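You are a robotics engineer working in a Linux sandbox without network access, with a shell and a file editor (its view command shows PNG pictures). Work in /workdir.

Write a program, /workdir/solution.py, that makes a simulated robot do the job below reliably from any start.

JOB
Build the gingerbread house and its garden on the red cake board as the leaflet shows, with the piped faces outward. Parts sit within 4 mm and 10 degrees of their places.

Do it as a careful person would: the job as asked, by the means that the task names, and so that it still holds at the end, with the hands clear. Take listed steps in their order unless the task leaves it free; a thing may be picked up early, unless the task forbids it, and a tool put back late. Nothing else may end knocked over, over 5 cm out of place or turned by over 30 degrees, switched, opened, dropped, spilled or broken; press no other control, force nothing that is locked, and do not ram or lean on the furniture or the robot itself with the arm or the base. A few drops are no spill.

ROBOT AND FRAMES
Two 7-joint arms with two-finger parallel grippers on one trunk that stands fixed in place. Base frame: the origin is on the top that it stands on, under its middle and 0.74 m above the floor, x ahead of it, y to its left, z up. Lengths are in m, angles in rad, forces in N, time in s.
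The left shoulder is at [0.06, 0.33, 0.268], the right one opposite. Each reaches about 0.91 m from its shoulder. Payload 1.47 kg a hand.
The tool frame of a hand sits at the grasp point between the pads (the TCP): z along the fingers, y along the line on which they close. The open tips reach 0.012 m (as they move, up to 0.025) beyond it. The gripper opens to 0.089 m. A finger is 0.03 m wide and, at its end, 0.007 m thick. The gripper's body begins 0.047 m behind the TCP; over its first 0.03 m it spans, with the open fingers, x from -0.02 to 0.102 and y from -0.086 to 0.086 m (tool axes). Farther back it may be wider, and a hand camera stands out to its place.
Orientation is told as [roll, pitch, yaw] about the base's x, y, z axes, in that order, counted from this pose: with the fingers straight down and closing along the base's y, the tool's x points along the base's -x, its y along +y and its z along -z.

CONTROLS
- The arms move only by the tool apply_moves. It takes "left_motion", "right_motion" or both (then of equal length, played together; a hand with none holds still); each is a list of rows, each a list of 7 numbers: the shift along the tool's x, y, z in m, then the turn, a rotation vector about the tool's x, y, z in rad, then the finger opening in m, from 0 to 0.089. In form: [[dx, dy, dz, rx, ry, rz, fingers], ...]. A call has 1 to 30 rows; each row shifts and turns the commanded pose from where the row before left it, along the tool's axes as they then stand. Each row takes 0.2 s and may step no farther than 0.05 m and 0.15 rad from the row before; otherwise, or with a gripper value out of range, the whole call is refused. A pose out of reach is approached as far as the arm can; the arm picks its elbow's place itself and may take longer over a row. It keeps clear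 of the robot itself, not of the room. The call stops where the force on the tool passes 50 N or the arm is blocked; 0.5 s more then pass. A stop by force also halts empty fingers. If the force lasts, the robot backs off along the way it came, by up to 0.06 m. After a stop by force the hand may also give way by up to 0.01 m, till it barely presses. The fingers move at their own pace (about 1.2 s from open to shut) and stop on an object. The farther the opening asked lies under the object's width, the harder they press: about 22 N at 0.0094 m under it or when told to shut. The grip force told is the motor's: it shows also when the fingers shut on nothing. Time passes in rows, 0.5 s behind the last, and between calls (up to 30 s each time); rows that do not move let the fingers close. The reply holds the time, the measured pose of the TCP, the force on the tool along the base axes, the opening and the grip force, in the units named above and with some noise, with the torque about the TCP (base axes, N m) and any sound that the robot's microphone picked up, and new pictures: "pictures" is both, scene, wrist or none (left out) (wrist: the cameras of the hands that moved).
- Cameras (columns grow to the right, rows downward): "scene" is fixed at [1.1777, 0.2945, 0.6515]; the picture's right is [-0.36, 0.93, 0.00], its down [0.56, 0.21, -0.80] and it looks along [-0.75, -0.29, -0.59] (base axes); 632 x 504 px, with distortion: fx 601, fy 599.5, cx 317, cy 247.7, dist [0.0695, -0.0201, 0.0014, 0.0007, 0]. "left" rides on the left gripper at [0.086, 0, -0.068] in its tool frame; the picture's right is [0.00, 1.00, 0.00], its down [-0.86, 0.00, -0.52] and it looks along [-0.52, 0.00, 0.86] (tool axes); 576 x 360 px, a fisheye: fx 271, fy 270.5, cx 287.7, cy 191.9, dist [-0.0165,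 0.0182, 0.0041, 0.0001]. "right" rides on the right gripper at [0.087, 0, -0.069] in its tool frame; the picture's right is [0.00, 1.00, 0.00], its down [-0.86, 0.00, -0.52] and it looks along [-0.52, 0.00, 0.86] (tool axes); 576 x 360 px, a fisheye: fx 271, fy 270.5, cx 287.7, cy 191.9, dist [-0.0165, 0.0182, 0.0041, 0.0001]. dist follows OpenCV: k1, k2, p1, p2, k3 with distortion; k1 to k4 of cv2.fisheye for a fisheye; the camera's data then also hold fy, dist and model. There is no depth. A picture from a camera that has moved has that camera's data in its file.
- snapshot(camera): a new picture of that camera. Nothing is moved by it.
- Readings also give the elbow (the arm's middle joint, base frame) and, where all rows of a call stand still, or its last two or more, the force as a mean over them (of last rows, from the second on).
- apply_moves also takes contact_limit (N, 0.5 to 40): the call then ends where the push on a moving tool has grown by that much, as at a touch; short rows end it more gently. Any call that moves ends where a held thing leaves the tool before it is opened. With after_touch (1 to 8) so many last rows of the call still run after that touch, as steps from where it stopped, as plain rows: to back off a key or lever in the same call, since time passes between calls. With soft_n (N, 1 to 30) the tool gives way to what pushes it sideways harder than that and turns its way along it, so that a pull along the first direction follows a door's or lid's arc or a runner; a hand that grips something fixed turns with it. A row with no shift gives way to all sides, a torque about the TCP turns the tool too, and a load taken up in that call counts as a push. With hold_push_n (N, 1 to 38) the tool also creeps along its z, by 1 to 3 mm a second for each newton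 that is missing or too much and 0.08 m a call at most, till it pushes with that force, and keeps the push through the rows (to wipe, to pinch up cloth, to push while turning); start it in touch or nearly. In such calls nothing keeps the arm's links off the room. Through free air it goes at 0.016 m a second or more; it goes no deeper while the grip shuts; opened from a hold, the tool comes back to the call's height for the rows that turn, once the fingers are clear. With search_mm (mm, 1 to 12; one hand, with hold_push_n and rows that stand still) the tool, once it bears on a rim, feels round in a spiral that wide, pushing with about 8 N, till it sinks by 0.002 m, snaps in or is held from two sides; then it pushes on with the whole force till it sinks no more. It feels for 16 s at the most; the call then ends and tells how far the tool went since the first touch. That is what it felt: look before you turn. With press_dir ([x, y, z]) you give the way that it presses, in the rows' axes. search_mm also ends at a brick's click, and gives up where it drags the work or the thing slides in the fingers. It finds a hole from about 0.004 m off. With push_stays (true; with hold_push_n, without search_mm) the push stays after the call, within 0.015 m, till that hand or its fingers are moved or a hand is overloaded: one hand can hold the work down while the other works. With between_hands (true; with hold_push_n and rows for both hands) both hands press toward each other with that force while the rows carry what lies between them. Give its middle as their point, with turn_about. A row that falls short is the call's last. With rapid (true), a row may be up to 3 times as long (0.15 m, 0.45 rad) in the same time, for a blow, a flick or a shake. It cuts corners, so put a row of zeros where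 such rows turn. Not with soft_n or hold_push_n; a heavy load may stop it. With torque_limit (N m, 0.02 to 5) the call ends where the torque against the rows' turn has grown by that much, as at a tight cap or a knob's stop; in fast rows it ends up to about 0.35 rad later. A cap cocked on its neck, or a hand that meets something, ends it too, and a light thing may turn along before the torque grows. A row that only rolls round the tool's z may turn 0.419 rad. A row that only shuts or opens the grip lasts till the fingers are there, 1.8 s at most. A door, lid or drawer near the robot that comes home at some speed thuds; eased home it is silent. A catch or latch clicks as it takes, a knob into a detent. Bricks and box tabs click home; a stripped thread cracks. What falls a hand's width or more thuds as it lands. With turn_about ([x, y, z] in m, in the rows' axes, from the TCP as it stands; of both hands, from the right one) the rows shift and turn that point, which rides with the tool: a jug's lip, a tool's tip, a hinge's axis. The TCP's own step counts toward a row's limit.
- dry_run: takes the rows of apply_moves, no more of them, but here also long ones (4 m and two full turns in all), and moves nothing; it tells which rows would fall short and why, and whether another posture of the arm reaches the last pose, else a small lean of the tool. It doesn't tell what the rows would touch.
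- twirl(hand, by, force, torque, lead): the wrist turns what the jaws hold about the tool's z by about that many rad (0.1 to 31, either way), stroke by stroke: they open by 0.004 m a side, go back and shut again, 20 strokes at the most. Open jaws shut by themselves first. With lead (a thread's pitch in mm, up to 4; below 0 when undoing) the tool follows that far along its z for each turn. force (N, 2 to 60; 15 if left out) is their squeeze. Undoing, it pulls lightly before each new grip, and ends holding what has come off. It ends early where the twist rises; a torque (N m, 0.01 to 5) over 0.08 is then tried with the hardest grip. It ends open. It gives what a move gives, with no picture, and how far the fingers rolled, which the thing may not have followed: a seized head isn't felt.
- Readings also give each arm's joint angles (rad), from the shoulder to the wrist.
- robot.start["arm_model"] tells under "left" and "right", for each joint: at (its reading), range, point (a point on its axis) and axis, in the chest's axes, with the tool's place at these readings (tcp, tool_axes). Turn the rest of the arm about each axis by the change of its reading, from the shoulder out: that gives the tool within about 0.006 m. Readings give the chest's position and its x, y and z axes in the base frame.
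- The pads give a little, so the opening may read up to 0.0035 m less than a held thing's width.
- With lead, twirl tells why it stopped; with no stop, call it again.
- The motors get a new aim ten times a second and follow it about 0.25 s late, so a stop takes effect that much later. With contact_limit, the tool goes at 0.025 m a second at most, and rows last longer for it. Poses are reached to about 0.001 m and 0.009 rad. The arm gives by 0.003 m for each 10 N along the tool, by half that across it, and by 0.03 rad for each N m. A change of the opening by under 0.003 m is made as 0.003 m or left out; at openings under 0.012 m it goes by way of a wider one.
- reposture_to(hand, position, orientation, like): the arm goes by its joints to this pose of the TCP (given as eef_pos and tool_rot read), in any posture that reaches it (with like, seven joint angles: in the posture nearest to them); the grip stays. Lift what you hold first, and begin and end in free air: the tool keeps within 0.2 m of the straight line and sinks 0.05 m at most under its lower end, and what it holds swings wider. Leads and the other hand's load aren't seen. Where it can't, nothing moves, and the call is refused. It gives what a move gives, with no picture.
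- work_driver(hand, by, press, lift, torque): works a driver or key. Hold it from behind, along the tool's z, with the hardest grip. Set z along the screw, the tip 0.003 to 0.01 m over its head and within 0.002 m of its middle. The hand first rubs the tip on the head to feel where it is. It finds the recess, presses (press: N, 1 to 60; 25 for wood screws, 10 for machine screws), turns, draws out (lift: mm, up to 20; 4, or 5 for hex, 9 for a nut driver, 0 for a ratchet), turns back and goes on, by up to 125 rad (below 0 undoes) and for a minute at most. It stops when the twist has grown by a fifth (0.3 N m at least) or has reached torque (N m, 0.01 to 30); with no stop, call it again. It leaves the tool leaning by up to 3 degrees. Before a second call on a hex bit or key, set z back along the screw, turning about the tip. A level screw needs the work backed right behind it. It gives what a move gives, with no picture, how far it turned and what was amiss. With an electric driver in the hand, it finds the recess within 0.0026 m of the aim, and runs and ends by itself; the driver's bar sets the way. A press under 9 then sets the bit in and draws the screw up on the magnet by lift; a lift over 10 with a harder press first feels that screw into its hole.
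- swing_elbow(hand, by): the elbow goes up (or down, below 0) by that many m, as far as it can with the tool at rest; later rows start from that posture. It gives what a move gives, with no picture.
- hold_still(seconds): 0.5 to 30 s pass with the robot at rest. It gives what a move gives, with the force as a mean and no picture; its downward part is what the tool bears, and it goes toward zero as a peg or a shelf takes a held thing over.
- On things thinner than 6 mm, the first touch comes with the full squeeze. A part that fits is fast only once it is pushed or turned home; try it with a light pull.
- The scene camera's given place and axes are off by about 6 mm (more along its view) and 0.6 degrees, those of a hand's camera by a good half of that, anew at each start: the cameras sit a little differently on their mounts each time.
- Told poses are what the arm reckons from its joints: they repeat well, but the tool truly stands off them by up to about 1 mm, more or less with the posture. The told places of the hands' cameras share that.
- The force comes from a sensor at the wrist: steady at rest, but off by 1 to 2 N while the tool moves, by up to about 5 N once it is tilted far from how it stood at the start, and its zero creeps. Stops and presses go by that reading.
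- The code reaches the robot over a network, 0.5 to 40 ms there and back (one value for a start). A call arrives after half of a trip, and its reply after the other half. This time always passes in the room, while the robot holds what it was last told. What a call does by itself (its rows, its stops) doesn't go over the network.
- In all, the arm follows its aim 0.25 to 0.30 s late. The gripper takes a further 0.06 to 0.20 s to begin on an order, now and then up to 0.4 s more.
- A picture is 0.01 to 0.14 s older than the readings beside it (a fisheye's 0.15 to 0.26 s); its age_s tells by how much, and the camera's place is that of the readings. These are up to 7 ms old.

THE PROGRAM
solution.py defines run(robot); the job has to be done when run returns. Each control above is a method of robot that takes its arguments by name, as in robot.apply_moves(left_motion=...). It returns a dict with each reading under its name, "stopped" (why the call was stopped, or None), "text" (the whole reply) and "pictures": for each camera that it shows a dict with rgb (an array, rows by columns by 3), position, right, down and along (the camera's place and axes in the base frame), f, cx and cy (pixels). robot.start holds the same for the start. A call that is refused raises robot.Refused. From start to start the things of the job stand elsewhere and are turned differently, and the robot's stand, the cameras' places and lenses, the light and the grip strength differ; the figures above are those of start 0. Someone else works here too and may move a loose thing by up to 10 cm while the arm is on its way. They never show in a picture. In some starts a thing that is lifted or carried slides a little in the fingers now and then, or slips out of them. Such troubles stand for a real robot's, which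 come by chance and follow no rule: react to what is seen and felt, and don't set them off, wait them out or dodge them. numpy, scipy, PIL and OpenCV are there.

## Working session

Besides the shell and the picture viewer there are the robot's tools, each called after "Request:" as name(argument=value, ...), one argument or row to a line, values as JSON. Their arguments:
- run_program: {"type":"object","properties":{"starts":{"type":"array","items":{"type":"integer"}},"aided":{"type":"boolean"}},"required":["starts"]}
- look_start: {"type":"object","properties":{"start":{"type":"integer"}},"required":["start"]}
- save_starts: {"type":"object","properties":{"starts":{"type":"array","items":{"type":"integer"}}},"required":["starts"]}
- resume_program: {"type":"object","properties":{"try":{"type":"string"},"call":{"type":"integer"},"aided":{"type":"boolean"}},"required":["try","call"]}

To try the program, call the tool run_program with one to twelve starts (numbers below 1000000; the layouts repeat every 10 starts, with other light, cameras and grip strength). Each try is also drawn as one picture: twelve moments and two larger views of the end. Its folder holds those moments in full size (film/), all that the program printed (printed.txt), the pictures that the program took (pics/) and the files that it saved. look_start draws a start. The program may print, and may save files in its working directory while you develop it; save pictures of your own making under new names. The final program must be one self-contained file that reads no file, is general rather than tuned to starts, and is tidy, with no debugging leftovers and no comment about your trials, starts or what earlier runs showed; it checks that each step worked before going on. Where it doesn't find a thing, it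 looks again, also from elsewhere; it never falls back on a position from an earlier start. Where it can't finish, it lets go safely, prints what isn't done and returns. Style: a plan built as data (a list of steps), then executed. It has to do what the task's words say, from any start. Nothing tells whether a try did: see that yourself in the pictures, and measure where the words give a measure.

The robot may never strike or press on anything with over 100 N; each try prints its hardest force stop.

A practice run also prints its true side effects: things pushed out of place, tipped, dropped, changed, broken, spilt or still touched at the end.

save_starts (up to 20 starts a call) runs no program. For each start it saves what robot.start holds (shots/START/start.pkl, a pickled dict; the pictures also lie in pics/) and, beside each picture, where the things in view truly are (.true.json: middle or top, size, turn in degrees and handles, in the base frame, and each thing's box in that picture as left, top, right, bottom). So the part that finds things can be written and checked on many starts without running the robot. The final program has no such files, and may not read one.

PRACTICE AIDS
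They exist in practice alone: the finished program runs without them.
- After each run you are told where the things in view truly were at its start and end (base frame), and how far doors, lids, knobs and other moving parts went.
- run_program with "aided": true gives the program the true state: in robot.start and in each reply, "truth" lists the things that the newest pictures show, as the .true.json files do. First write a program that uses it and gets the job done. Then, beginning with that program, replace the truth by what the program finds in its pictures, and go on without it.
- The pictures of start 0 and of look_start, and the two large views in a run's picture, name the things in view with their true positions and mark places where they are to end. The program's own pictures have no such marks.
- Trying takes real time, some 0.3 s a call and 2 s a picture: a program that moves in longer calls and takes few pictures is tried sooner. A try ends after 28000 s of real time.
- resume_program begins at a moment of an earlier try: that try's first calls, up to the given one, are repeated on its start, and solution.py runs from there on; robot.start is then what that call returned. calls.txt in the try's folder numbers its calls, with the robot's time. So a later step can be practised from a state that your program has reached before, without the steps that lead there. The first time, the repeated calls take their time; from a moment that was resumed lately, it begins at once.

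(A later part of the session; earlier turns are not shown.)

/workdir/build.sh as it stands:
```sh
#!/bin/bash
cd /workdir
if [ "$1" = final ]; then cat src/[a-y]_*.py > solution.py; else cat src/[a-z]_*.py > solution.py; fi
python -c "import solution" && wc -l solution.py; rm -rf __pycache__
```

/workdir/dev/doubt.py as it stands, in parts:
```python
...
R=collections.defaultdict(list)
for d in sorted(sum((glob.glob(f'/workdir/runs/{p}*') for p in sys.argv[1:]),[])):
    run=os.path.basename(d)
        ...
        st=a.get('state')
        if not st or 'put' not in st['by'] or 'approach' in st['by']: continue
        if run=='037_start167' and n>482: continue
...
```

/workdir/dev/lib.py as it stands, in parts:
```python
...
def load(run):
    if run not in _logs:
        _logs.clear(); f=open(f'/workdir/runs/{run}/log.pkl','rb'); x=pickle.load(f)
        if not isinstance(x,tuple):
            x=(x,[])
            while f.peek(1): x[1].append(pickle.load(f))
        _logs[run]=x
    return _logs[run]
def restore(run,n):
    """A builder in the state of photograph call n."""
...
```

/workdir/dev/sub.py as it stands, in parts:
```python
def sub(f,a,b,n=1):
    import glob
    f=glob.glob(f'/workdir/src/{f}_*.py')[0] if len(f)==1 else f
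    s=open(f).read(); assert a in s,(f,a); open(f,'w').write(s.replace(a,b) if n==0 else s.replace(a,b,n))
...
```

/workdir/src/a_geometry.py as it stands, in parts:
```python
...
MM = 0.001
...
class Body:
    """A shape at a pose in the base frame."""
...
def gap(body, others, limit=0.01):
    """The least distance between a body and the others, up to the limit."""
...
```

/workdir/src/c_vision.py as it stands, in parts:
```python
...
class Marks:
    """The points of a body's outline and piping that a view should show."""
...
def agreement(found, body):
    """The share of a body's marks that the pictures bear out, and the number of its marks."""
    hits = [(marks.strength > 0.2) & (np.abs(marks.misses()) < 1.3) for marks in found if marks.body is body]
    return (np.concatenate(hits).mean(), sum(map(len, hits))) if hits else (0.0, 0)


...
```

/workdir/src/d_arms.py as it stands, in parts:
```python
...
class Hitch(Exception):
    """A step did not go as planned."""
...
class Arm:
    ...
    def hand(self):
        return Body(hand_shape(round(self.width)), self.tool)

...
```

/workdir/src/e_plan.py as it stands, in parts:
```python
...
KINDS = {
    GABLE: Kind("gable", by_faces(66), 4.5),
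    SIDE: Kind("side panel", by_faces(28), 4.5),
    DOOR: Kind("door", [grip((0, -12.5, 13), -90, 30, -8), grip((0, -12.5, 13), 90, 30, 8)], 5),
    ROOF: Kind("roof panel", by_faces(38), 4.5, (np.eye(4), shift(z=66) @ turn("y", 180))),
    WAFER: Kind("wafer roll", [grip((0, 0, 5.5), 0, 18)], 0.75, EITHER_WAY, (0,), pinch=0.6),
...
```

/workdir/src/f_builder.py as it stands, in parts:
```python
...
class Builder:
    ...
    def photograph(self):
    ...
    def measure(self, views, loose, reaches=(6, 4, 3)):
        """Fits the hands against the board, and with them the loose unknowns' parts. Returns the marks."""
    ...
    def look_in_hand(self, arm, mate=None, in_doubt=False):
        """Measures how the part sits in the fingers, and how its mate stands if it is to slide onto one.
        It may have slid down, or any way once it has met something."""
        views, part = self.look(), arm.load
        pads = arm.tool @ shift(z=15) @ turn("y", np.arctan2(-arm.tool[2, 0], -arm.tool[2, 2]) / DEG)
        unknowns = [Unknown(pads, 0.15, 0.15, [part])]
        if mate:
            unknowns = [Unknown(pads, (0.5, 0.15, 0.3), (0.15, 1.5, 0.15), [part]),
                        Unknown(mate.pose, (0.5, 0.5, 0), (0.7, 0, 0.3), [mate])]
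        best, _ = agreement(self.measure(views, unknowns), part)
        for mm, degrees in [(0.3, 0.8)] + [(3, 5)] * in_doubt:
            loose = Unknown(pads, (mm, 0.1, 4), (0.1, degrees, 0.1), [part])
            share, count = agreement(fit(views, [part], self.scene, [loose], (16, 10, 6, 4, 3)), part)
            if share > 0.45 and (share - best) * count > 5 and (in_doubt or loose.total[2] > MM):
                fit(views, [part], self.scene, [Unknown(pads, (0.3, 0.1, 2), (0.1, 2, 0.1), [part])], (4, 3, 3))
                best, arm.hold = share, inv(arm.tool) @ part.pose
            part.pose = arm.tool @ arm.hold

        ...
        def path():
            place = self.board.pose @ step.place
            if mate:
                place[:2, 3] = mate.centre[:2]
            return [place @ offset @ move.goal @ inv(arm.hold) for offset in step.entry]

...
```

View /workdir/v/a.png

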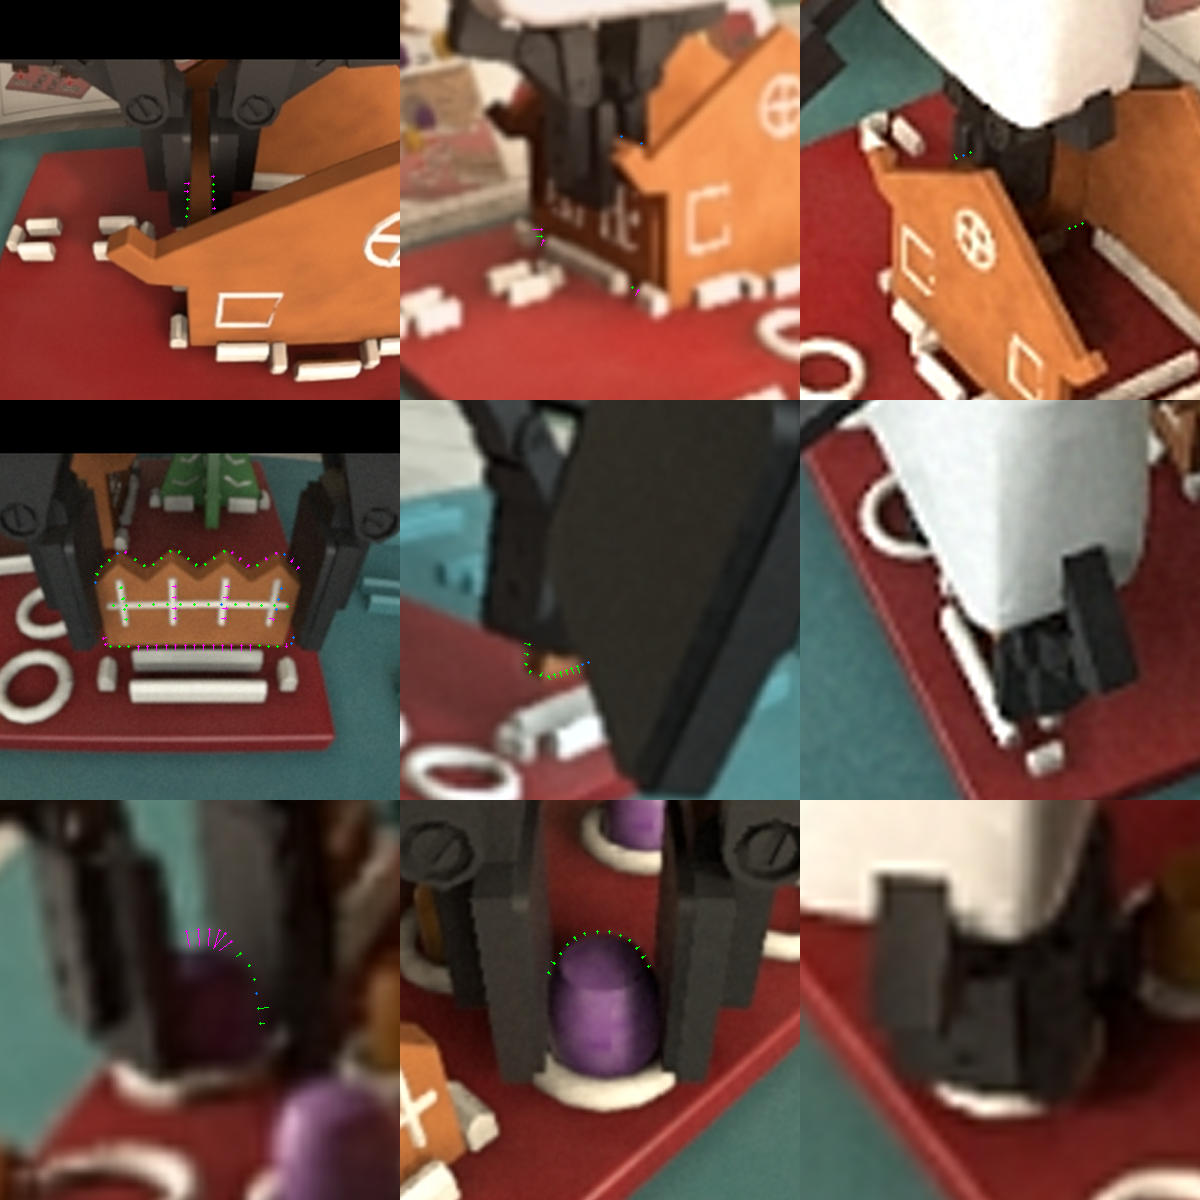

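```bash
cd /workdir/dev && cat > cnt.py <<'EOF'
from lib import *
import collections
R=collections.defaultdict(list)
for d in sorted(sum((glob.glob(f'/workdir/runs/{p}*') for p in sys.argv[1:]),[])):
    run=os.path.basename(d)
    try: start,log=load(run)
    except Exception as e: continue
    last=None
    for n,(c,a,r) in enumerate(log,1):
        st=a.get('state')
        if not st or 'put' not in st['by'] or 'approach' in st['by']: continue
        b=restore(run,n); arm=[x for x in b.arms if x.load][0]; part=arm.load; k=b.parts.index(part)
        R[KINDS[part.shape].name,k==last].append(sum(len(Marks(v,part,b.scene).lines) for v in b.photograph())); last=k
for k,v in R.items(): print(k,len(v),np.percentile(v,[0,10,50,90,100]))
EOF
python cnt.py 033 034 037
```

```text
('gable', False) 58 [262.  277.7 302.5 342.9 372. ]
('gable', True) 59 [195.  218.8 245.  285.4 308. ]
('side panel', False) 58 [114.  128.7 156.  190.2 210. ]
('side panel', True) 58 [18.  24.  29.  39.3 47. ]
('door', False) 29 [45.  47.8 74.  79.  85. ]
('door', True) 37 [ 1. 28. 54. 62. 81.]
('roof panel', False) 57 [138.  158.6 207.  465.  481. ]
('roof panel', True) 57 [117.  136.2 190.  406.8 431. ]
('wafer roll', False) 28 [ 80.   84.   99.5 114.3 126. ]
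('wafer roll', True) 28 [45. 48. 56. 69. 70.]
('forked tree', False) 56 [102.  114.5 124.  138.5 150. ]
('forked tree', True) 56 [ 65.   75.5  88.5 100.  127. ]
('pointed tree', False) 56 [155.  166.5 185.5 210.5 227. ]
('pointed tree', True) 56 [ 64.  72.  84. 115. 130.]
('fence', False) 56 [ 86.  106.5 135.  153.5 163. ]
('fence', True) 56 [ 60.   73.   89.5 103.5 112. ]
('yellow drop', False) 56 [28.  33.  41.5 54.  59. ]
('yellow drop', True) 56 [14.  17.  24.5 33.5 41. ]
('purple drop', False) 56 [28.  30.5 42.  46.  59. ]
('purple drop', True) 68 [ 0.  10.  27.  54.6 64. ]
```

```bash
cd /workdir/dev && cat sub.py && cat > ed.py <<'EOF'
from sub import *
sub('f','''        It may have slid down, or any way once it has met something."""''','''        It may have slid down, or any way once it has met something, which only a good view of it can tell."""''')
sub('f','''        best, _ = agreement(self.measure(views, unknowns), part)
        for mm, degrees in [(0.3, 0.8)] + [(3, 5)] * in_doubt:''','''        best, seen = agreement(self.measure(views, unknowns), part)
        for mm, degrees in [(0.3, 0.8)] + [(3, 5)] * (in_doubt and seen >= 60):''')
sub('f','''                continue
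            seated, touched''','''                continue
            if min(gap(Body(arm.hand.shape, tool), self.placed.values()) for tool in entry) < -MM:
                raise Hitch("the part sits too far askew in the fingers")
            seated, touched''')
EOF
python ed.py && cd .. && ./build.sh && Q= W=200 ./lr 037_start137 118 160
```

```text
def sub(f,a,b,n=1):
    import glob
    f=glob.glob(f'/workdir/src/{f}_*.py')[0] if len(f)==1 else f
    s=open(f).read(); assert a in s,(f,a); open(f,'w').write(s.replace(a,b) if n==0 else s.replace(a,b,n))
def cut(f,a,b,new):
    """replaces from a up to (not including) b"""
    import glob
    f=glob.glob(f'/workdir/src/{f}_*.py')[0] if len(f)==1 else f
    s=open(f).read(); i=s.index(a); j=s.index(b,i+1) if b else len(s); open(f,'w').write(s[:i]+new+s[j:])
1561 solution.py
118 l 1 [46.4 41.4 74.5] F [-0. 0. 0.1] w 12.8 0.1 
119 l 7 [46.1 41.3 112.6] F [0. -0. -0.1] w 12.8 0.0 
120 l 15 [249.4 50. 170.1] F [0.6 0. 0.3] w 88.7 0.0 
121 repos l 0 [249.4 50.1 169.9] F [0.6 0.3 0.3] w 88.7 0.0 
122 fit [-0. -0.1 -0.1 -0. 0. 0.1] | white:0.84/493,0.93/499,0.94/653 gable:0.97/75,0.88/97,0.78/78
122 fit [-0.4 -0.6 -0.3 -0.3 -0.2 -0.] | white:0.84/491,0.92/498,0.94/652 gable:0.95/75,0.84/97,0.68/80
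122 INSPECT gab:0.82/252/0.9/0 gab:0.88/249/1.2/1 sid:0.91/46/1.0/1 sid:0.86/92/0.9/1
122 PLACED right side panel
122 STEP door
123 r 28 [-916.3 -377.9 202.3] F [0.7 -0.1 0.5] w 88.7 0.1 
124 swing r 0 [-916.2 -377.4 202.6] F [0.7 -0.4 0.6] w 88.7 0.1 
125 repos r 0 [-916.2 -377.4 202.1] F [0.5 -0.3 0.3] w 88.7 0.0 
126 repos l 0 [248.7 50.7 169.9] F [0.5 0.2 0.4] w 88.7 0.0 
127 move left [6.4 0. 48.4 178.5 -0. -23.5] [0. 0. 0. 0. 0. 0.]
128 l 19 [-325.8 40.6 141.8] F [0.6 0.2 0.2] w 21.2 0.1 
130 l 10 c3 [-323.9 40.3 91.5] F [0.6 0. 0.3] w 21.2 0.1 
131 fit [-0.9 0.2 -0. 0.1 0. -0.] | white:0.00/0,0.00/0,0.94/653 door:1.00/22,0.00/0,0.88/34
132 l 8 c3 [-334. 40.6 58.] F [0.6 0.2 0.2] w 21.2 0.1 
133 l 1 [-334. 40.8 57.9] F [0.4 0. 0.3] w 6.8 19.3 
134 l 1 [-334. 40.8 57.9] F [0.5 0.1 0.2] w 6.8 19.6 
135 l 3 [-334. 39.9 72.] F [0.4 0.2 0.1] w 6.8 18.8 
136 l 18 [-82.1 -84.7 119.] F [0.3 0.4 0.1] w 6.8 19.3 
138 l 6 c3 [-82.7 -85.4 93.8] F [0.6 0.2 0.2] w 6.8 18.9 
139 fit [0. -0.2 0. 0. 0. -0.] | white:0.92/235,0.00/0,0.94/641 door:0.70/20,0.00/0,0.67/27
139 wide [0.1 -0. 0.1 0. 0.2 -0.] 0.66/47
140 l 9 c4 [-82.7 -85.9 74.9] F [0.5 0.2 -0.1] w 6.8 18.6 TOUCH row 9 
141 l 3 [-83.2 -84.7 73.] F [0.3 -0.7 0.2] w 6.8 19.3 
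142 l 3 c4 [-83.9 -85.4 70.1] F [0.3 0.2 0.5] w 6.8 18.4 
143 fit [0. -0.1 0. 0. 0. -0.] | white:0.92/216,0.00/0,0.94/613 door:0.47/19,0.00/0,0.33/15
143 wide [0. -0. 0.3 0. 0.1 -0.] 0.38/34
143 wide [2. -0. 0. 0. 3.1 -0.] 0.28/50
144 l 1 [-84.2 -85.3 69.9] F [0.5 0.6 0.4] w 13.1 0.2 
145 l 1 [-84.2 -85.3 69.9] F [0.4 0.4 0.4] w 13.1 0.2 
146 l 6 [-75.1 -85.8 104.3] F [0.5 0.2 0.3] w 12.8 0.0 
147 l 13 [250.8 49.8 168.6] F [0.7 0. 0.3] w 88.7 0.2 
148 repos l 0 [250.9 49.6 168.7] F [0.7 0.4 0.4] w 88.7 0.1 
149 r 28 [-189.2 -195.6 150.4] F [0.2 -0.8 0.7] w 88.7 0.2 
150 repos r 0 [-189.4 -196. 150.6] F [0.4 -0.8 0.5] w 88.7 0.1 
151 repos r 0 [-189.4 -196. 150.4] F [0.2 -0.7 0.7] w 88.7 0.1 
152 move right [-0. -15.9 37.4 -123.1 -123.1 -8.6] [0. 0. 0. 0. 0. 0.]
153 r 30 [-93.2 -111.2 105.9] F [0.5 -0.5 0.3] w 44.5 0.1 
154 r 1 [-89.7 -107.4 104.2] F [0.2 -0.5 0.4] w 44.5 0.1 
155 r 1 c3 [-89.6 -107.5 104.4] F [0.2 -0.5 0.4] w 44.5 0.1 
156 fit [-0.4 0.2 0. 0.1 0.1 0.5] | white:0.85/478,0.83/443,0.94/629 door:0.92/38,0.58/38,0.55/22
157 r 11 c3 [-90.2 -99.7 59.3] F [0.3 -0.6 0.7] w 44.5 0.0 
158 r 1 [-90.2 -99.7 59.4] F [0.3 -0.6 0.6] w 29.5 12.6 
159 r 1 [-90.2 -99.7 59.4] F [0.4 -0.4 0.7] w 29.5 13.1 
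160 r 3 [-90.5 -99.9 73.3] F [0.4 -0.3 0.2] w 29.5 12.5 
```

```bash
cd /workdir && grep -n "seen >= 60\|too far askew" solution.py && ./build.sh && ls runs | tail -3
```

```text
1104:        for mm, degrees in [(0.3, 0.8)] + [(3, 5)] * (in_doubt and seen >= 60):
1342:                raise Hitch("the part sits too far askew in the fingers")
1561 solution.py
037_start147
037_start157
037_start167
```

Request:
run_program(
  starts=[167,130,133,134,135,136,138,139,140,141,142,177],
)

```text
start 167: the program ran to its end; ended at 917 s after 542 calls; force stops 0; side effects: none; picture: runs/038_start167/film.png
truly, at the start (base frame, m): red cake board middle [0.391, 0.023, 0.02], turned 43.0 degrees; gingerbread gable middle [0.148, -0.06, 0.058], turned 43.0 degrees; gingerbread gable middle [0.491, 0.26, 0.058], turned 43.0 degrees; gingerbread roof panel middle [0.192, -0.108, 0.043], turned 43.0 degrees; gingerbread roof panel middle [0.536, 0.213, 0.043], turned 43.0 degrees; gingerbread side panel middle [0.259, -0.135, 0.036], turned 43.0 degrees; gingerbread side panel middle [0.558, 0.145, 0.036], turned 43.0 degrees; chocolate door middle [0.115, -0.179, 0.033], turned 43.0 degrees; forked tree biscuit middle [0.185, -0.203, 0.043], turned 43.0 degrees; pointed tree biscuit middle [0.237, -0.244, 0.052], turned 43.0 degrees; gingerbread fence middle [0.307, -0.179, 0.026], turned 43.0 degrees; forked tree biscuit middle [0.631, 0.213, 0.043], turned 43.0 degrees; pointed tree biscuit middle [0.668, 0.159, 0.052], turned 43.0 degrees; gingerbread fence middle [0.599, 0.094, 0.026], turned 43.0 degrees; wafer roll middle [0.504, -0.097, 0.019], turned -47.0 degrees; yellow fruit drop middle [0.358, -0.22, 0.021], turned 43.0 degrees
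truly, at the end (base frame, m): red cake board middle [0.391, 0.023, 0.02], turned 43.0 degrees; gingerbread gable middle [0.392, 0.023, 0.07], turned 43.0 degrees; gingerbread gable middle [0.334, 0.086, 0.07], turned -137.0 degrees; gingerbread roof panel middle [0.339, 0.033, 0.099], turned -47.0 degrees; gingerbread roof panel middle [0.387, 0.076, 0.099], turned 133.0 degrees; gingerbread side panel middle [0.329, 0.022, 0.048], turned -47.0 degrees; gingerbread side panel middle [0.396, 0.086, 0.048], turned 133.0 degrees; chocolate door middle [0.397, 0.017, 0.045], turned 43.0 degrees; forked tree biscuit middle [0.29, -0.014, 0.055], turned 43.0 degrees; pointed tree biscuit middle [0.291, -0.014, 0.064], turned -47.0 degrees; gingerbread fence middle [0.384, -0.1, 0.038], turned 43.0 degrees; forked tree biscuit middle [0.435, 0.123, 0.055], turned 43.0 degrees; pointed tree biscuit middle [0.435, 0.122, 0.064], turned -47.0 degrees; gingerbread fence middle [0.516, 0.023, 0.038], turned 43.0 degrees; wafer roll middle [0.363, 0.054, 0.126], turned -137.0 degrees; yellow fruit drop middle [0.405, -0.03, 0.033], turned 43.0 degrees
The house and its garden are built.
real 1331 cpu 103

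start 130: the program ran to its end; ended at 917 s after 534 calls; force stops 0; side effects: none; picture: runs/038_start130/film.png
truly, at the start (base frame, m): red cake board middle [0.458, 0.094, 0.02], turned 45.0 degrees; gingerbread gable middle [0.217, 0.004, 0.058], turned 45.0 degrees; gingerbread gable middle [0.552, 0.334, 0.058], turned 45.0 degrees; gingerbread roof panel middle [0.262, -0.042, 0.043], turned 45.0 degrees; gingerbread roof panel middle [0.597, 0.288, 0.043], turned 45.0 degrees; gingerbread side panel middle [0.329, -0.067, 0.036], turned 45.0 degrees; gingerbread side panel middle [0.621, 0.22, 0.036], turned 45.0 degrees; chocolate door middle [0.187, -0.116, 0.033], turned 45.0 degrees; forked tree biscuit middle [0.258, -0.137, 0.043], turned 45.0 degrees; pointed tree biscuit middle [0.311, -0.177, 0.052], turned 45.0 degrees; gingerbread fence middle [0.378, -0.11, 0.026], turned 45.0 degrees; forked tree biscuit middle [0.693, 0.29, 0.043], turned 45.0 degrees; pointed tree biscuit middle [0.731, 0.237, 0.052], turned 45.0 degrees; gingerbread fence middle [0.663, 0.17, 0.026], turned 45.0 degrees; wafer roll middle [0.573, -0.023, 0.019], turned -45.0 degrees; yellow fruit drop middle [0.431, -0.149, 0.021], turned 45.0 degrees
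truly, at the end (base frame, m): red cake board middle [0.458, 0.094, 0.02], turned 45.0 degrees; gingerbread gable middle [0.458, 0.094, 0.07], turned 44.0 degrees; gingerbread gable middle [0.399, 0.155, 0.07], turned -135.0 degrees; gingerbread roof panel middle [0.405, 0.103, 0.098], turned -45.0 degrees; gingerbread roof panel middle [0.451, 0.148, 0.098], turned 134.0 degrees; gingerbread side panel middle [0.394, 0.092, 0.048], turned -46.0 degrees; gingerbread side panel middle [0.463, 0.157, 0.048], turned 135.0 degrees; chocolate door middle [0.464, 0.089, 0.045], turned 45.0 degrees; forked tree biscuit middle [0.357, 0.055, 0.055], turned 45.0 degrees; pointed tree biscuit middle [0.357, 0.055, 0.064], turned -45.0 degrees; gingerbread fence middle [0.454, -0.029, 0.038], turned 44.0 degrees; forked tree biscuit middle [0.499, 0.195, 0.055], turned 45.0 degrees; pointed tree biscuit middle [0.499, 0.195, 0.064], turned -45.0 degrees; gingerbread fence middle [0.582, 0.097, 0.038], turned 45.0 degrees; wafer roll middle [0.428, 0.124, 0.126], turned -135.0 degrees; yellow fruit drop middle [0.473, 0.041, 0.033], turned 45.0 degrees
The house and its garden are built.
real 1327 cpu 104

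start 133: the program ran to its end; ended at 891 s after 518 calls; force stops 0; side effects: none; picture: runs/038_start133/film.png
truly, at the start (base frame, m): red cake board middle [0.42, 0.032, 0.02], turned 44.0 degrees; gingerbread gable middle [0.179, -0.057, 0.058], turned 44.0 degrees; gingerbread gable middle [0.515, 0.271, 0.058], turned 44.0 degrees; gingerbread roof panel middle [0.224, -0.103, 0.043], turned 44.0 degrees; gingerbread roof panel middle [0.561, 0.225, 0.043], turned 44.0 degrees; gingerbread side panel middle [0.291, -0.129, 0.036], turned 44.0 degrees; gingerbread side panel middle [0.584, 0.157, 0.036], turned 44.0 degrees; chocolate door middle [0.149, -0.177, 0.033], turned 44.0 degrees; forked tree biscuit middle [0.219, -0.199, 0.043], turned 44.0 degrees; pointed tree biscuit middle [0.272, -0.238, 0.052], turned 44.0 degrees; gingerbread fence middle [0.34, -0.172, 0.026], turned 44.0 degrees; forked tree biscuit middle [0.656, 0.227, 0.043], turned 44.0 degrees; pointed tree biscuit middle [0.694, 0.173, 0.052], turned 44.0 degrees; gingerbread fence middle [0.626, 0.107, 0.026], turned 44.0 degrees; wafer roll middle [0.535, -0.086, 0.019], turned -46.0 degrees; yellow fruit drop middle [0.392, -0.212, 0.021], turned 44.0 degrees
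truly, at the end (base frame, m): red cake board middle [0.42, 0.032, 0.02], turned 44.0 degrees; gingerbread gable middle [0.421, 0.032, 0.07], turned 44.0 degrees; gingerbread gable middle [0.362, 0.093, 0.07], turned -136.0 degrees; gingerbread roof panel middle [0.368, 0.04, 0.099], turned -46.0 degrees; gingerbread roof panel middle [0.415, 0.084, 0.099], turned 134.0 degrees; gingerbread side panel middle [0.357, 0.031, 0.048], turned -46.0 degrees; gingerbread side panel middle [0.425, 0.094, 0.048], turned 134.0 degrees; chocolate door middle [0.427, 0.026, 0.045], turned 45.0 degrees; forked tree biscuit middle [0.319, -0.008, 0.055], turned 44.0 degrees; pointed tree biscuit middle [0.319, -0.008, 0.064], turned -46.0 degrees; gingerbread fence middle [0.415, -0.092, 0.038], turned 44.0 degrees; forked tree biscuit middle [0.463, 0.133, 0.055], turned 44.0 degrees; pointed tree biscuit middle [0.463, 0.133, 0.064], turned -46.0 degrees; gingerbread fence middle [0.545, 0.034, 0.038], turned 44.0 degrees; wafer roll middle [0.391, 0.063, 0.126], turned 44.0 degrees; yellow fruit drop middle [0.435, -0.02, 0.033], turned 44.0 degrees
The house and its garden are built.
real 1331 cpu 100

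start 134: the program ran to its end; ended at 958 s after 549 calls; force stops 0; side effects: none; picture: runs/038_start134/film.png
truly, at the start (base frame, m): red cake board middle [0.462, 0.085, 0.02], turned 45.0 degrees; gingerbread gable middle [0.222, -0.007, 0.058], turned 45.0 degrees; gingerbread gable middle [0.553, 0.326, 0.058], turned 45.0 degrees; gingerbread roof panel middle [0.268, -0.053, 0.043], turned 45.0 degrees; gingerbread roof panel middle [0.599, 0.28, 0.043], turned 45.0 degrees; gingerbread side panel middle [0.335, -0.077, 0.036], turned 45.0 degrees; gingerbread side panel middle [0.624, 0.213, 0.036], turned 45.0 degrees; chocolate door middle [0.193, -0.127, 0.033], turned 45.0 degrees; forked tree biscuit middle [0.264, -0.148, 0.043], turned 45.0 degrees; pointed tree biscuit middle [0.317, -0.187, 0.052], turned 45.0 degrees; gingerbread fence middle [0.384, -0.12, 0.026], turned 45.0 degrees; forked tree biscuit middle [0.695, 0.284, 0.043], turned 45.0 degrees; pointed tree biscuit middle [0.734, 0.231, 0.052], turned 45.0 degrees; gingerbread fence middle [0.667, 0.164, 0.026], turned 45.0 degrees; wafer roll middle [0.579, -0.031, 0.019], turned -45.0 degrees; yellow fruit drop middle [0.437, -0.159, 0.021], turned 45.0 degrees
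truly, at the end (base frame, m): red cake board middle [0.462, 0.085, 0.02], turned 45.0 degrees; gingerbread gable middle [0.462, 0.085, 0.07], turned 45.0 degrees; gingerbread gable middle [0.402, 0.145, 0.07], turned -135.0 degrees; gingerbread roof panel middle [0.41, 0.092, 0.099], turned -45.0 degrees; gingerbread roof panel middle [0.455, 0.138, 0.099], turned 135.0 degrees; gingerbread side panel middle [0.399, 0.083, 0.048], turned -45.0 degrees; gingerbread side panel middle [0.465, 0.149, 0.048], turned 135.0 degrees; chocolate door middle [0.467, 0.08, 0.045], turned 45.0 degrees; forked tree biscuit middle [0.361, 0.045, 0.055], turned 45.0 degrees; pointed tree biscuit middle [0.361, 0.045, 0.064], turned -45.0 degrees; gingerbread fence middle [0.459, -0.038, 0.038], turned 45.0 degrees; forked tree biscuit middle [0.502, 0.186, 0.055], turned 45.0 degrees; pointed tree biscuit middle [0.502, 0.186, 0.064], turned 135.0 degrees; gingerbread fence middle [0.585, 0.089, 0.038], turned 45.0 degrees; wafer roll middle [0.432, 0.116, 0.126], turned 46.0 degrees; yellow fruit drop middle [0.477, 0.033, 0.033], turned 45.0 degrees
@ 480 pick
front left drop: the part is not where it was
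The house and its garden are built.
real 1333 cpu 101

start 135: the program ran to its end; ended at 889 s after 514 calls; force stops 0; side effects: none; picture: runs/038_start135/film.png
truly, at the start (base frame, m): red cake board middle [0.444, 0.07, 0.02], turned 43.0 degrees; gingerbread gable middle [0.201, -0.014, 0.058], turned 43.0 degrees; gingerbread gable middle [0.544, 0.307, 0.058], turned 43.0 degrees; gingerbread roof panel middle [0.245, -0.061, 0.043], turned 43.0 degrees; gingerbread roof panel middle [0.588, 0.26, 0.043], turned 43.0 degrees; gingerbread side panel middle [0.311, -0.088, 0.036], turned 43.0 degrees; gingerbread side panel middle [0.611, 0.192, 0.036], turned 43.0 degrees; chocolate door middle [0.168, -0.133, 0.033], turned 43.0 degrees; forked tree biscuit middle [0.238, -0.157, 0.043], turned 43.0 degrees; pointed tree biscuit middle [0.29, -0.197, 0.052], turned 43.0 degrees; gingerbread fence middle [0.359, -0.132, 0.026], turned 43.0 degrees; forked tree biscuit middle [0.684, 0.26, 0.043], turned 43.0 degrees; pointed tree biscuit middle [0.721, 0.206, 0.052], turned 43.0 degrees; gingerbread fence middle [0.651, 0.141, 0.026], turned 43.0 degrees; wafer roll middle [0.557, -0.05, 0.019], turned -47.0 degrees; yellow fruit drop middle [0.411, -0.173, 0.021], turned 43.0 degrees
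truly, at the end (base frame, m): red cake board middle [0.444, 0.07, 0.02], turned 43.0 degrees; gingerbread gable middle [0.444, 0.07, 0.07], turned 43.0 degrees; gingerbread gable middle [0.386, 0.132, 0.07], turned -137.0 degrees; gingerbread roof panel middle [0.391, 0.08, 0.098], turned -47.0 degrees; gingerbread roof panel middle [0.438, 0.123, 0.099], turned 133.0 degrees; gingerbread side panel middle [0.38, 0.069, 0.048], turned -47.0 degrees; gingerbread side panel middle [0.449, 0.132, 0.048], turned 133.0 degrees; chocolate door middle [0.449, 0.064, 0.045], turned 43.0 degrees; forked tree biscuit middle [0.342, 0.032, 0.055], turned 43.0 degrees; pointed tree biscuit middle [0.342, 0.032, 0.064], turned -47.0 degrees; gingerbread fence middle [0.436, -0.054, 0.038], turned 43.0 degrees; forked tree biscuit middle [0.488, 0.169, 0.055], turned 44.0 degrees; pointed tree biscuit middle [0.488, 0.169, 0.064], turned -47.0 degrees; gingerbread fence middle [0.568, 0.069, 0.038], turned 43.0 degrees; wafer roll middle [0.415, 0.101, 0.126], turned 43.0 degrees; yellow fruit drop middle [0.457, 0.016, 0.033], turned 43.0 degrees
The house and its garden are built.
real 1331 cpu 102

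start 136: the program ran to its end; ended at 860 s after 504 calls; force stops 0; side effects: none; picture: runs/038_start136/film.png
truly, at the start (base frame, m): red cake board middle [0.451, 0.049, 0.02], turned 45.0 degrees; gingerbread gable middle [0.211, -0.044, 0.058], turned 45.0 degrees; gingerbread gable middle [0.541, 0.291, 0.058], turned 45.0 degrees; gingerbread roof panel middle [0.258, -0.09, 0.043], turned 45.0 degrees; gingerbread roof panel middle [0.587, 0.245, 0.043], turned 45.0 degrees; gingerbread side panel middle [0.325, -0.114, 0.036], turned 45.0 degrees; gingerbread side panel middle [0.613, 0.178, 0.036], turned 45.0 degrees; chocolate door middle [0.184, -0.165, 0.033], turned 45.0 degrees; forked tree biscuit middle [0.255, -0.185, 0.043], turned 45.0 degrees; pointed tree biscuit middle [0.308, -0.224, 0.052], turned 45.0 degrees; gingerbread fence middle [0.375, -0.156, 0.026], turned 45.0 degrees; forked tree biscuit middle [0.683, 0.249, 0.043], turned 45.0 degrees; pointed tree biscuit middle [0.722, 0.197, 0.052], turned 45.0 degrees; gingerbread fence middle [0.655, 0.129, 0.026], turned 45.0 degrees; wafer roll middle [0.569, -0.066, 0.019], turned -45.0 degrees; yellow fruit drop middle [0.428, -0.195, 0.021], turned 45.0 degrees
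truly, at the end (base frame, m): red cake board middle [0.451, 0.049, 0.02], turned 45.0 degrees; gingerbread gable middle [0.451, 0.049, 0.07], turned 45.0 degrees; gingerbread gable middle [0.391, 0.109, 0.07], turned -135.0 degrees; gingerbread roof panel middle [0.399, 0.056, 0.099], turned -45.0 degrees; gingerbread roof panel middle [0.444, 0.102, 0.099], turned 135.0 degrees; gingerbread side panel middle [0.388, 0.046, 0.048], turned -45.0 degrees; gingerbread side panel middle [0.454, 0.112, 0.048], turned 136.0 degrees; chocolate door middle [0.457, 0.043, 0.045], turned 46.0 degrees; forked tree biscuit middle [0.351, 0.008, 0.055], turned 45.0 degrees; pointed tree biscuit middle [0.351, 0.009, 0.064], turned -45.0 degrees; gingerbread fence middle [0.449, -0.074, 0.038], turned 45.0 degrees; forked tree biscuit middle [0.492, 0.151, 0.055], turned 45.0 degrees; pointed tree biscuit middle [0.492, 0.15, 0.064], turned -45.0 degrees; gingerbread fence middle [0.575, 0.054, 0.038], turned 45.0 degrees; wafer roll middle [0.421, 0.079, 0.126], turned -135.0 degrees; yellow fruit drop middle [0.467, -0.003, 0.033], turned 45.0 degrees
The house and its garden are built.
real 1286 cpu 100

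start 138: the program ran to its end; ended at 890 s after 520 calls; force stops 0; side effects: none; picture: runs/038_start138/film.png
truly, at the start (base frame, m): red cake board middle [0.437, 0.067, 0.02], turned 46.0 degrees; gingerbread gable middle [0.199, -0.031, 0.058], turned 46.0 degrees; gingerbread gable middle [0.523, 0.309, 0.058], turned 46.0 degrees; gingerbread roof panel middle [0.246, -0.076, 0.043], turned 46.0 degrees; gingerbread roof panel middle [0.57, 0.264, 0.043], turned 46.0 degrees; gingerbread side panel middle [0.314, -0.099, 0.036], turned 46.0 degrees; gingerbread side panel middle [0.597, 0.198, 0.036], turned 46.0 degrees; chocolate door middle [0.174, -0.152, 0.033], turned 46.0 degrees; forked tree biscuit middle [0.245, -0.172, 0.043], turned 46.0 degrees; pointed tree biscuit middle [0.299, -0.209, 0.052], turned 46.0 degrees; gingerbread fence middle [0.365, -0.14, 0.026], turned 46.0 degrees; forked tree biscuit middle [0.666, 0.27, 0.043], turned 46.0 degrees; pointed tree biscuit middle [0.706, 0.218, 0.052], turned 46.0 degrees; gingerbread fence middle [0.64, 0.149, 0.026], turned 46.0 degrees; wafer roll middle [0.557, -0.047, 0.019], turned -44.0 degrees; yellow fruit drop middle [0.419, -0.178, 0.021], turned 46.0 degrees
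truly, at the end (base frame, m): red cake board middle [0.437, 0.067, 0.02], turned 46.0 degrees; gingerbread gable middle [0.438, 0.066, 0.07], turned 47.0 degrees; gingerbread gable middle [0.376, 0.125, 0.07], turned -133.0 degrees; gingerbread roof panel middle [0.385, 0.072, 0.099], turned -44.0 degrees; gingerbread roof panel middle [0.429, 0.119, 0.099], turned 136.0 degrees; gingerbread side panel middle [0.374, 0.062, 0.048], turned -43.0 degrees; gingerbread side panel middle [0.438, 0.13, 0.048], turned 136.0 degrees; chocolate door middle [0.443, 0.061, 0.045], turned 47.0 degrees; forked tree biscuit middle [0.338, 0.024, 0.055], turned 47.0 degrees; pointed tree biscuit middle [0.337, 0.023, 0.064], turned -43.0 degrees; gingerbread fence middle [0.437, -0.057, 0.038], turned 46.0 degrees; forked tree biscuit middle [0.475, 0.169, 0.055], turned 47.0 degrees; pointed tree biscuit middle [0.475, 0.169, 0.064], turned -43.0 degrees; gingerbread fence middle [0.561, 0.073, 0.038], turned 47.0 degrees; wafer roll middle [0.408, 0.095, 0.126], turned -134.0 degrees; yellow fruit drop middle [0.454, 0.014, 0.033], turned 46.0 degrees
The house and its garden are built.
real 1290 cpu 101

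start 139: the program ran to its end; ended at 917 s after 536 calls; force stops 0; side effects: none; picture: runs/038_start139/film.png
truly, at the start (base frame, m): red cake board middle [0.426, 0.045, 0.02], turned 45.0 degrees; gingerbread gable middle [0.185, -0.045, 0.058], turned 45.0 degrees; gingerbread gable middle [0.52, 0.285, 0.058], turned 45.0 degrees; gingerbread roof panel middle [0.23, -0.091, 0.043], turned 45.0 degrees; gingerbread roof panel middle [0.565, 0.238, 0.043], turned 45.0 degrees; gingerbread side panel middle [0.297, -0.117, 0.036], turned 45.0 degrees; gingerbread side panel middle [0.589, 0.171, 0.036], turned 45.0 degrees; chocolate door middle [0.156, -0.165, 0.033], turned 45.0 degrees; forked tree biscuit middle [0.226, -0.187, 0.043], turned 45.0 degrees; pointed tree biscuit middle [0.279, -0.226, 0.052], turned 45.0 degrees; gingerbread fence middle [0.346, -0.16, 0.026], turned 45.0 degrees; forked tree biscuit middle [0.661, 0.241, 0.043], turned 45.0 degrees; pointed tree biscuit middle [0.699, 0.188, 0.052], turned 45.0 degrees; gingerbread fence middle [0.631, 0.121, 0.026], turned 45.0 degrees; wafer roll middle [0.542, -0.073, 0.019], turned -45.0 degrees; yellow fruit drop middle [0.399, -0.199, 0.021], turned 45.0 degrees
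truly, at the end (base frame, m): red cake board middle [0.426, 0.045, 0.02], turned 45.0 degrees; gingerbread gable middle [0.426, 0.045, 0.07], turned 45.0 degrees; gingerbread gable middle [0.366, 0.106, 0.07], turned -135.0 degrees; gingerbread roof panel middle [0.373, 0.054, 0.098], turned -45.0 degrees; gingerbread roof panel middle [0.419, 0.098, 0.098], turned 135.0 degrees; gingerbread side panel middle [0.363, 0.043, 0.048], turned -46.0 degrees; gingerbread side panel middle [0.43, 0.108, 0.048], turned 135.0 degrees; chocolate door middle [0.432, 0.04, 0.045], turned 45.0 degrees; forked tree biscuit middle [0.325, 0.005, 0.055], turned 45.0 degrees; pointed tree biscuit middle [0.325, 0.004, 0.064], turned -45.0 degrees; gingerbread fence middle [0.422, -0.079, 0.038], turned 45.0 degrees; forked tree biscuit middle [0.468, 0.145, 0.055], turned 44.0 degrees; pointed tree biscuit middle [0.468, 0.146, 0.064], turned -46.0 degrees; gingerbread fence middle [0.55, 0.047, 0.038], turned 45.0 degrees; wafer roll middle [0.396, 0.075, 0.126], turned 45.0 degrees; yellow fruit drop middle [0.441, -0.009, 0.033], turned 45.0 degrees
@ 461 pick
back right drop: the fingers did not close on the part
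The house and its garden are built.
real 1329 cpu 105

start 140: the program ran to its end; ended at 878 s after 490 calls; force stops 0; side effects: none; picture: runs/038_start140/film.png
truly, at the start (base frame, m): red cake board middle [0.458, 0.094, 0.02], turned 45.0 degrees; gingerbread gable middle [0.217, 0.004, 0.058], turned 45.0 degrees; gingerbread gable middle [0.552, 0.334, 0.058], turned 45.0 degrees; gingerbread roof panel middle [0.262, -0.042, 0.043], turned 45.0 degrees; gingerbread roof panel middle [0.597, 0.288, 0.043], turned 45.0 degrees; gingerbread side panel middle [0.329, -0.067, 0.036], turned 45.0 degrees; gingerbread side panel middle [0.621, 0.22, 0.036], turned 45.0 degrees; chocolate door middle [0.187, -0.116, 0.033], turned 45.0 degrees; forked tree biscuit middle [0.258, -0.137, 0.043], turned 45.0 degrees; pointed tree biscuit middle [0.311, -0.177, 0.052], turned 45.0 degrees; gingerbread fence middle [0.378, -0.11, 0.026], turned 45.0 degrees; forked tree biscuit middle [0.693, 0.29, 0.043], turned 45.0 degrees; pointed tree biscuit middle [0.731, 0.237, 0.052], turned 45.0 degrees; gingerbread fence middle [0.663, 0.17, 0.026], turned 45.0 degrees; wafer roll middle [0.573, -0.023, 0.019], turned -45.0 degrees; yellow fruit drop middle [0.431, -0.149, 0.021], turned 45.0 degrees
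truly, at the end (base frame, m): red cake board middle [0.458, 0.094, 0.02], turned 45.0 degrees; gingerbread gable middle [0.458, 0.094, 0.07], turned 44.0 degrees; gingerbread gable middle [0.398, 0.155, 0.07], turned -136.0 degrees; gingerbread roof panel middle [0.405, 0.102, 0.099], turned -46.0 degrees; gingerbread roof panel middle [0.451, 0.147, 0.099], turned 134.0 degrees; gingerbread side panel middle [0.395, 0.091, 0.048], turned -46.0 degrees; gingerbread side panel middle [0.462, 0.156, 0.048], turned 134.0 degrees; chocolate door middle [0.464, 0.089, 0.045], turned 45.0 degrees; forked tree biscuit middle [0.357, 0.055, 0.055], turned 45.0 degrees; pointed tree biscuit middle [0.357, 0.055, 0.064], turned -45.0 degrees; gingerbread fence middle [0.453, -0.029, 0.038], turned 45.0 degrees; forked tree biscuit middle [0.499, 0.195, 0.055], turned 45.0 degrees; pointed tree biscuit middle [0.499, 0.195, 0.064], turned -46.0 degrees; gingerbread fence middle [0.582, 0.097, 0.038], turned 45.0 degrees; wafer roll middle [0.428, 0.125, 0.126], turned 44.0 degrees; yellow fruit drop middle [0.473, 0.042, 0.033], turned 45.0 degrees
The house and its garden are built.
real 1259 cpu 100

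start 141: the program ran to its end; ended at 867 s after 504 calls; force stops 0; side effects: none; picture: runs/038_start141/film.png
truly, at the start (base frame, m): red cake board middle [0.417, 0.03, 0.02], turned 44.0 degrees; gingerbread gable middle [0.175, -0.056, 0.058], turned 44.0 degrees; gingerbread gable middle [0.515, 0.268, 0.058], turned 44.0 degrees; gingerbread roof panel middle [0.219, -0.103, 0.043], turned 44.0 degrees; gingerbread roof panel middle [0.56, 0.221, 0.043], turned 44.0 degrees; gingerbread side panel middle [0.286, -0.13, 0.036], turned 44.0 degrees; gingerbread side panel middle [0.583, 0.153, 0.036], turned 44.0 degrees; chocolate door middle [0.143, -0.176, 0.033], turned 44.0 degrees; forked tree biscuit middle [0.213, -0.199, 0.043], turned 44.0 degrees; pointed tree biscuit middle [0.266, -0.239, 0.052], turned 44.0 degrees; gingerbread fence middle [0.334, -0.173, 0.026], turned 44.0 degrees; forked tree biscuit middle [0.655, 0.222, 0.043], turned 44.0 degrees; pointed tree biscuit middle [0.693, 0.168, 0.052], turned 44.0 degrees; gingerbread fence middle [0.624, 0.103, 0.026], turned 44.0 degrees; wafer roll middle [0.531, -0.09, 0.019], turned -46.0 degrees; yellow fruit drop middle [0.386, -0.213, 0.021], turned 44.0 degrees
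truly, at the end (base frame, m): red cake board middle [0.417, 0.03, 0.02], turned 44.0 degrees; gingerbread gable middle [0.418, 0.03, 0.07], turned 44.0 degrees; gingerbread gable middle [0.358, 0.091, 0.07], turned -136.0 degrees; gingerbread roof panel middle [0.366, 0.037, 0.099], turned -46.0 degrees; gingerbread roof panel middle [0.411, 0.083, 0.098], turned 134.0 degrees; gingerbread side panel middle [0.354, 0.028, 0.048], turned -46.0 degrees; gingerbread side panel middle [0.421, 0.092, 0.048], turned 134.0 degrees; chocolate door middle [0.423, 0.023, 0.045], turned 44.0 degrees; forked tree biscuit middle [0.316, -0.008, 0.055], turned 44.0 degrees; pointed tree biscuit middle [0.316, -0.007, 0.064], turned -46.0 degrees; gingerbread fence middle [0.411, -0.093, 0.038], turned 44.0 degrees; forked tree biscuit middle [0.461, 0.129, 0.055], turned 44.0 degrees; pointed tree biscuit middle [0.461, 0.129, 0.064], turned -47.0 degrees; gingerbread fence middle [0.541, 0.031, 0.038], turned 44.0 degrees; wafer roll middle [0.389, 0.06, 0.126], turned -137.0 degrees; yellow fruit drop middle [0.431, -0.024, 0.033], turned 43.0 degrees
The house and its garden are built.
real 1266 cpu 96

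start 142: the program ran to its end; ended at 879 s after 500 calls; force stops 0; side effects: none; picture: runs/038_start142/film.png
truly, at the start (base frame, m): red cake board middle [0.414, 0.028, 0.02], turned 47.0 degrees; gingerbread gable middle [0.177, -0.073, 0.058], turned 47.0 degrees; gingerbread gable middle [0.498, 0.271, 0.058], turned 47.0 degrees; gingerbread roof panel middle [0.225, -0.117, 0.043], turned 47.0 degrees; gingerbread roof panel middle [0.545, 0.227, 0.043], turned 47.0 degrees; gingerbread side panel middle [0.293, -0.139, 0.036], turned 47.0 degrees; gingerbread side panel middle [0.572, 0.161, 0.036], turned 47.0 degrees; chocolate door middle [0.154, -0.194, 0.033], turned 47.0 degrees; forked tree biscuit middle [0.225, -0.213, 0.043], turned 47.0 degrees; pointed tree biscuit middle [0.279, -0.25, 0.052], turned 47.0 degrees; gingerbread fence middle [0.344, -0.18, 0.026], turned 47.0 degrees; forked tree biscuit middle [0.64, 0.234, 0.043], turned 47.0 degrees; pointed tree biscuit middle [0.681, 0.182, 0.052], turned 47.0 degrees; gingerbread fence middle [0.617, 0.113, 0.026], turned 47.0 degrees; wafer roll middle [0.535, -0.085, 0.019], turned -43.0 degrees; yellow fruit drop middle [0.398, -0.217, 0.021], turned 47.0 degrees
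truly, at the end (base frame, m): red cake board middle [0.414, 0.028, 0.02], turned 47.0 degrees; gingerbread gable middle [0.415, 0.028, 0.07], turned 47.0 degrees; gingerbread gable middle [0.352, 0.086, 0.07], turned -133.0 degrees; gingerbread roof panel middle [0.362, 0.033, 0.099], turned -43.0 degrees; gingerbread roof panel middle [0.405, 0.081, 0.099], turned 137.0 degrees; gingerbread side panel middle [0.351, 0.023, 0.048], turned -43.0 degrees; gingerbread side panel middle [0.414, 0.091, 0.048], turned 137.0 degrees; chocolate door middle [0.421, 0.022, 0.045], turned 48.0 degrees; forked tree biscuit middle [0.315, -0.017, 0.055], turned 47.0 degrees; pointed tree biscuit middle [0.315, -0.017, 0.064], turned -43.0 degrees; gingerbread fence middle [0.415, -0.096, 0.038], turned 47.0 degrees; forked tree biscuit middle [0.451, 0.13, 0.055], turned 47.0 degrees; pointed tree biscuit middle [0.451, 0.131, 0.064], turned -43.0 degrees; gingerbread fence middle [0.538, 0.036, 0.038], turned 47.0 degrees; wafer roll middle [0.384, 0.056, 0.126], turned 47.0 degrees; yellow fruit drop middle [0.432, -0.024, 0.033], turned 47.0 degrees
The house and its garden are built.
real 1277 cpu 100

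start 177: the program ran to its end; ended at 964 s after 558 calls; force stops 0; side effects: none; picture: runs/038_start177/film.png
truly, at the start (base frame, m): red cake board middle [0.391, 0.023, 0.02], turned 43.0 degrees; gingerbread gable middle [0.148, -0.06, 0.058], turned 43.0 degrees; gingerbread gable middle [0.491, 0.26, 0.058], turned 43.0 degrees; gingerbread roof panel middle [0.192, -0.108, 0.043], turned 43.0 degrees; gingerbread roof panel middle [0.536, 0.213, 0.043], turned 43.0 degrees; gingerbread side panel middle [0.259, -0.135, 0.036], turned 43.0 degrees; gingerbread side panel middle [0.558, 0.145, 0.036], turned 43.0 degrees; chocolate door middle [0.115, -0.179, 0.033], turned 43.0 degrees; forked tree biscuit middle [0.185, -0.203, 0.043], turned 43.0 degrees; pointed tree biscuit middle [0.237, -0.244, 0.052], turned 43.0 degrees; gingerbread fence middle [0.307, -0.179, 0.026], turned 43.0 degrees; forked tree biscuit middle [0.631, 0.213, 0.043], turned 43.0 degrees; pointed tree biscuit middle [0.668, 0.159, 0.052], turned 43.0 degrees; gingerbread fence middle [0.599, 0.094, 0.026], turned 43.0 degrees; wafer roll middle [0.504, -0.097, 0.019], turned -47.0 degrees; yellow fruit drop middle [0.358, -0.22, 0.021], turned 43.0 degrees
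truly, at the end (base frame, m): red cake board middle [0.391, 0.023, 0.02], turned 43.0 degrees; gingerbread gable middle [0.39, 0.022, 0.07], turned 43.0 degrees; gingerbread gable middle [0.332, 0.086, 0.07], turned -137.0 degrees; gingerbread roof panel middle [0.338, 0.032, 0.098], turned -48.0 degrees; gingerbread roof panel middle [0.386, 0.075, 0.098], turned 132.0 degrees; gingerbread side panel middle [0.327, 0.022, 0.048], turned -47.0 degrees; gingerbread side panel middle [0.396, 0.085, 0.048], turned 133.0 degrees; chocolate door middle [0.396, 0.017, 0.045], turned 43.0 degrees; forked tree biscuit middle [0.289, -0.014, 0.055], turned 43.0 degrees; pointed tree biscuit middle [0.288, -0.014, 0.064], turned -47.0 degrees; gingerbread fence middle [0.383, -0.1, 0.038], turned 43.0 degrees; forked tree biscuit middle [0.435, 0.122, 0.055], turned 43.0 degrees; pointed tree biscuit middle [0.435, 0.122, 0.064], turned 133.0 degrees; gingerbread fence middle [0.515, 0.022, 0.038], turned 43.0 degrees; wafer roll middle [0.362, 0.054, 0.126], turned -137.0 degrees; yellow fruit drop middle [0.404, -0.03, 0.033], turned 43.0 degrees
The house and its garden are built.
real 1375 cpu 102
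```

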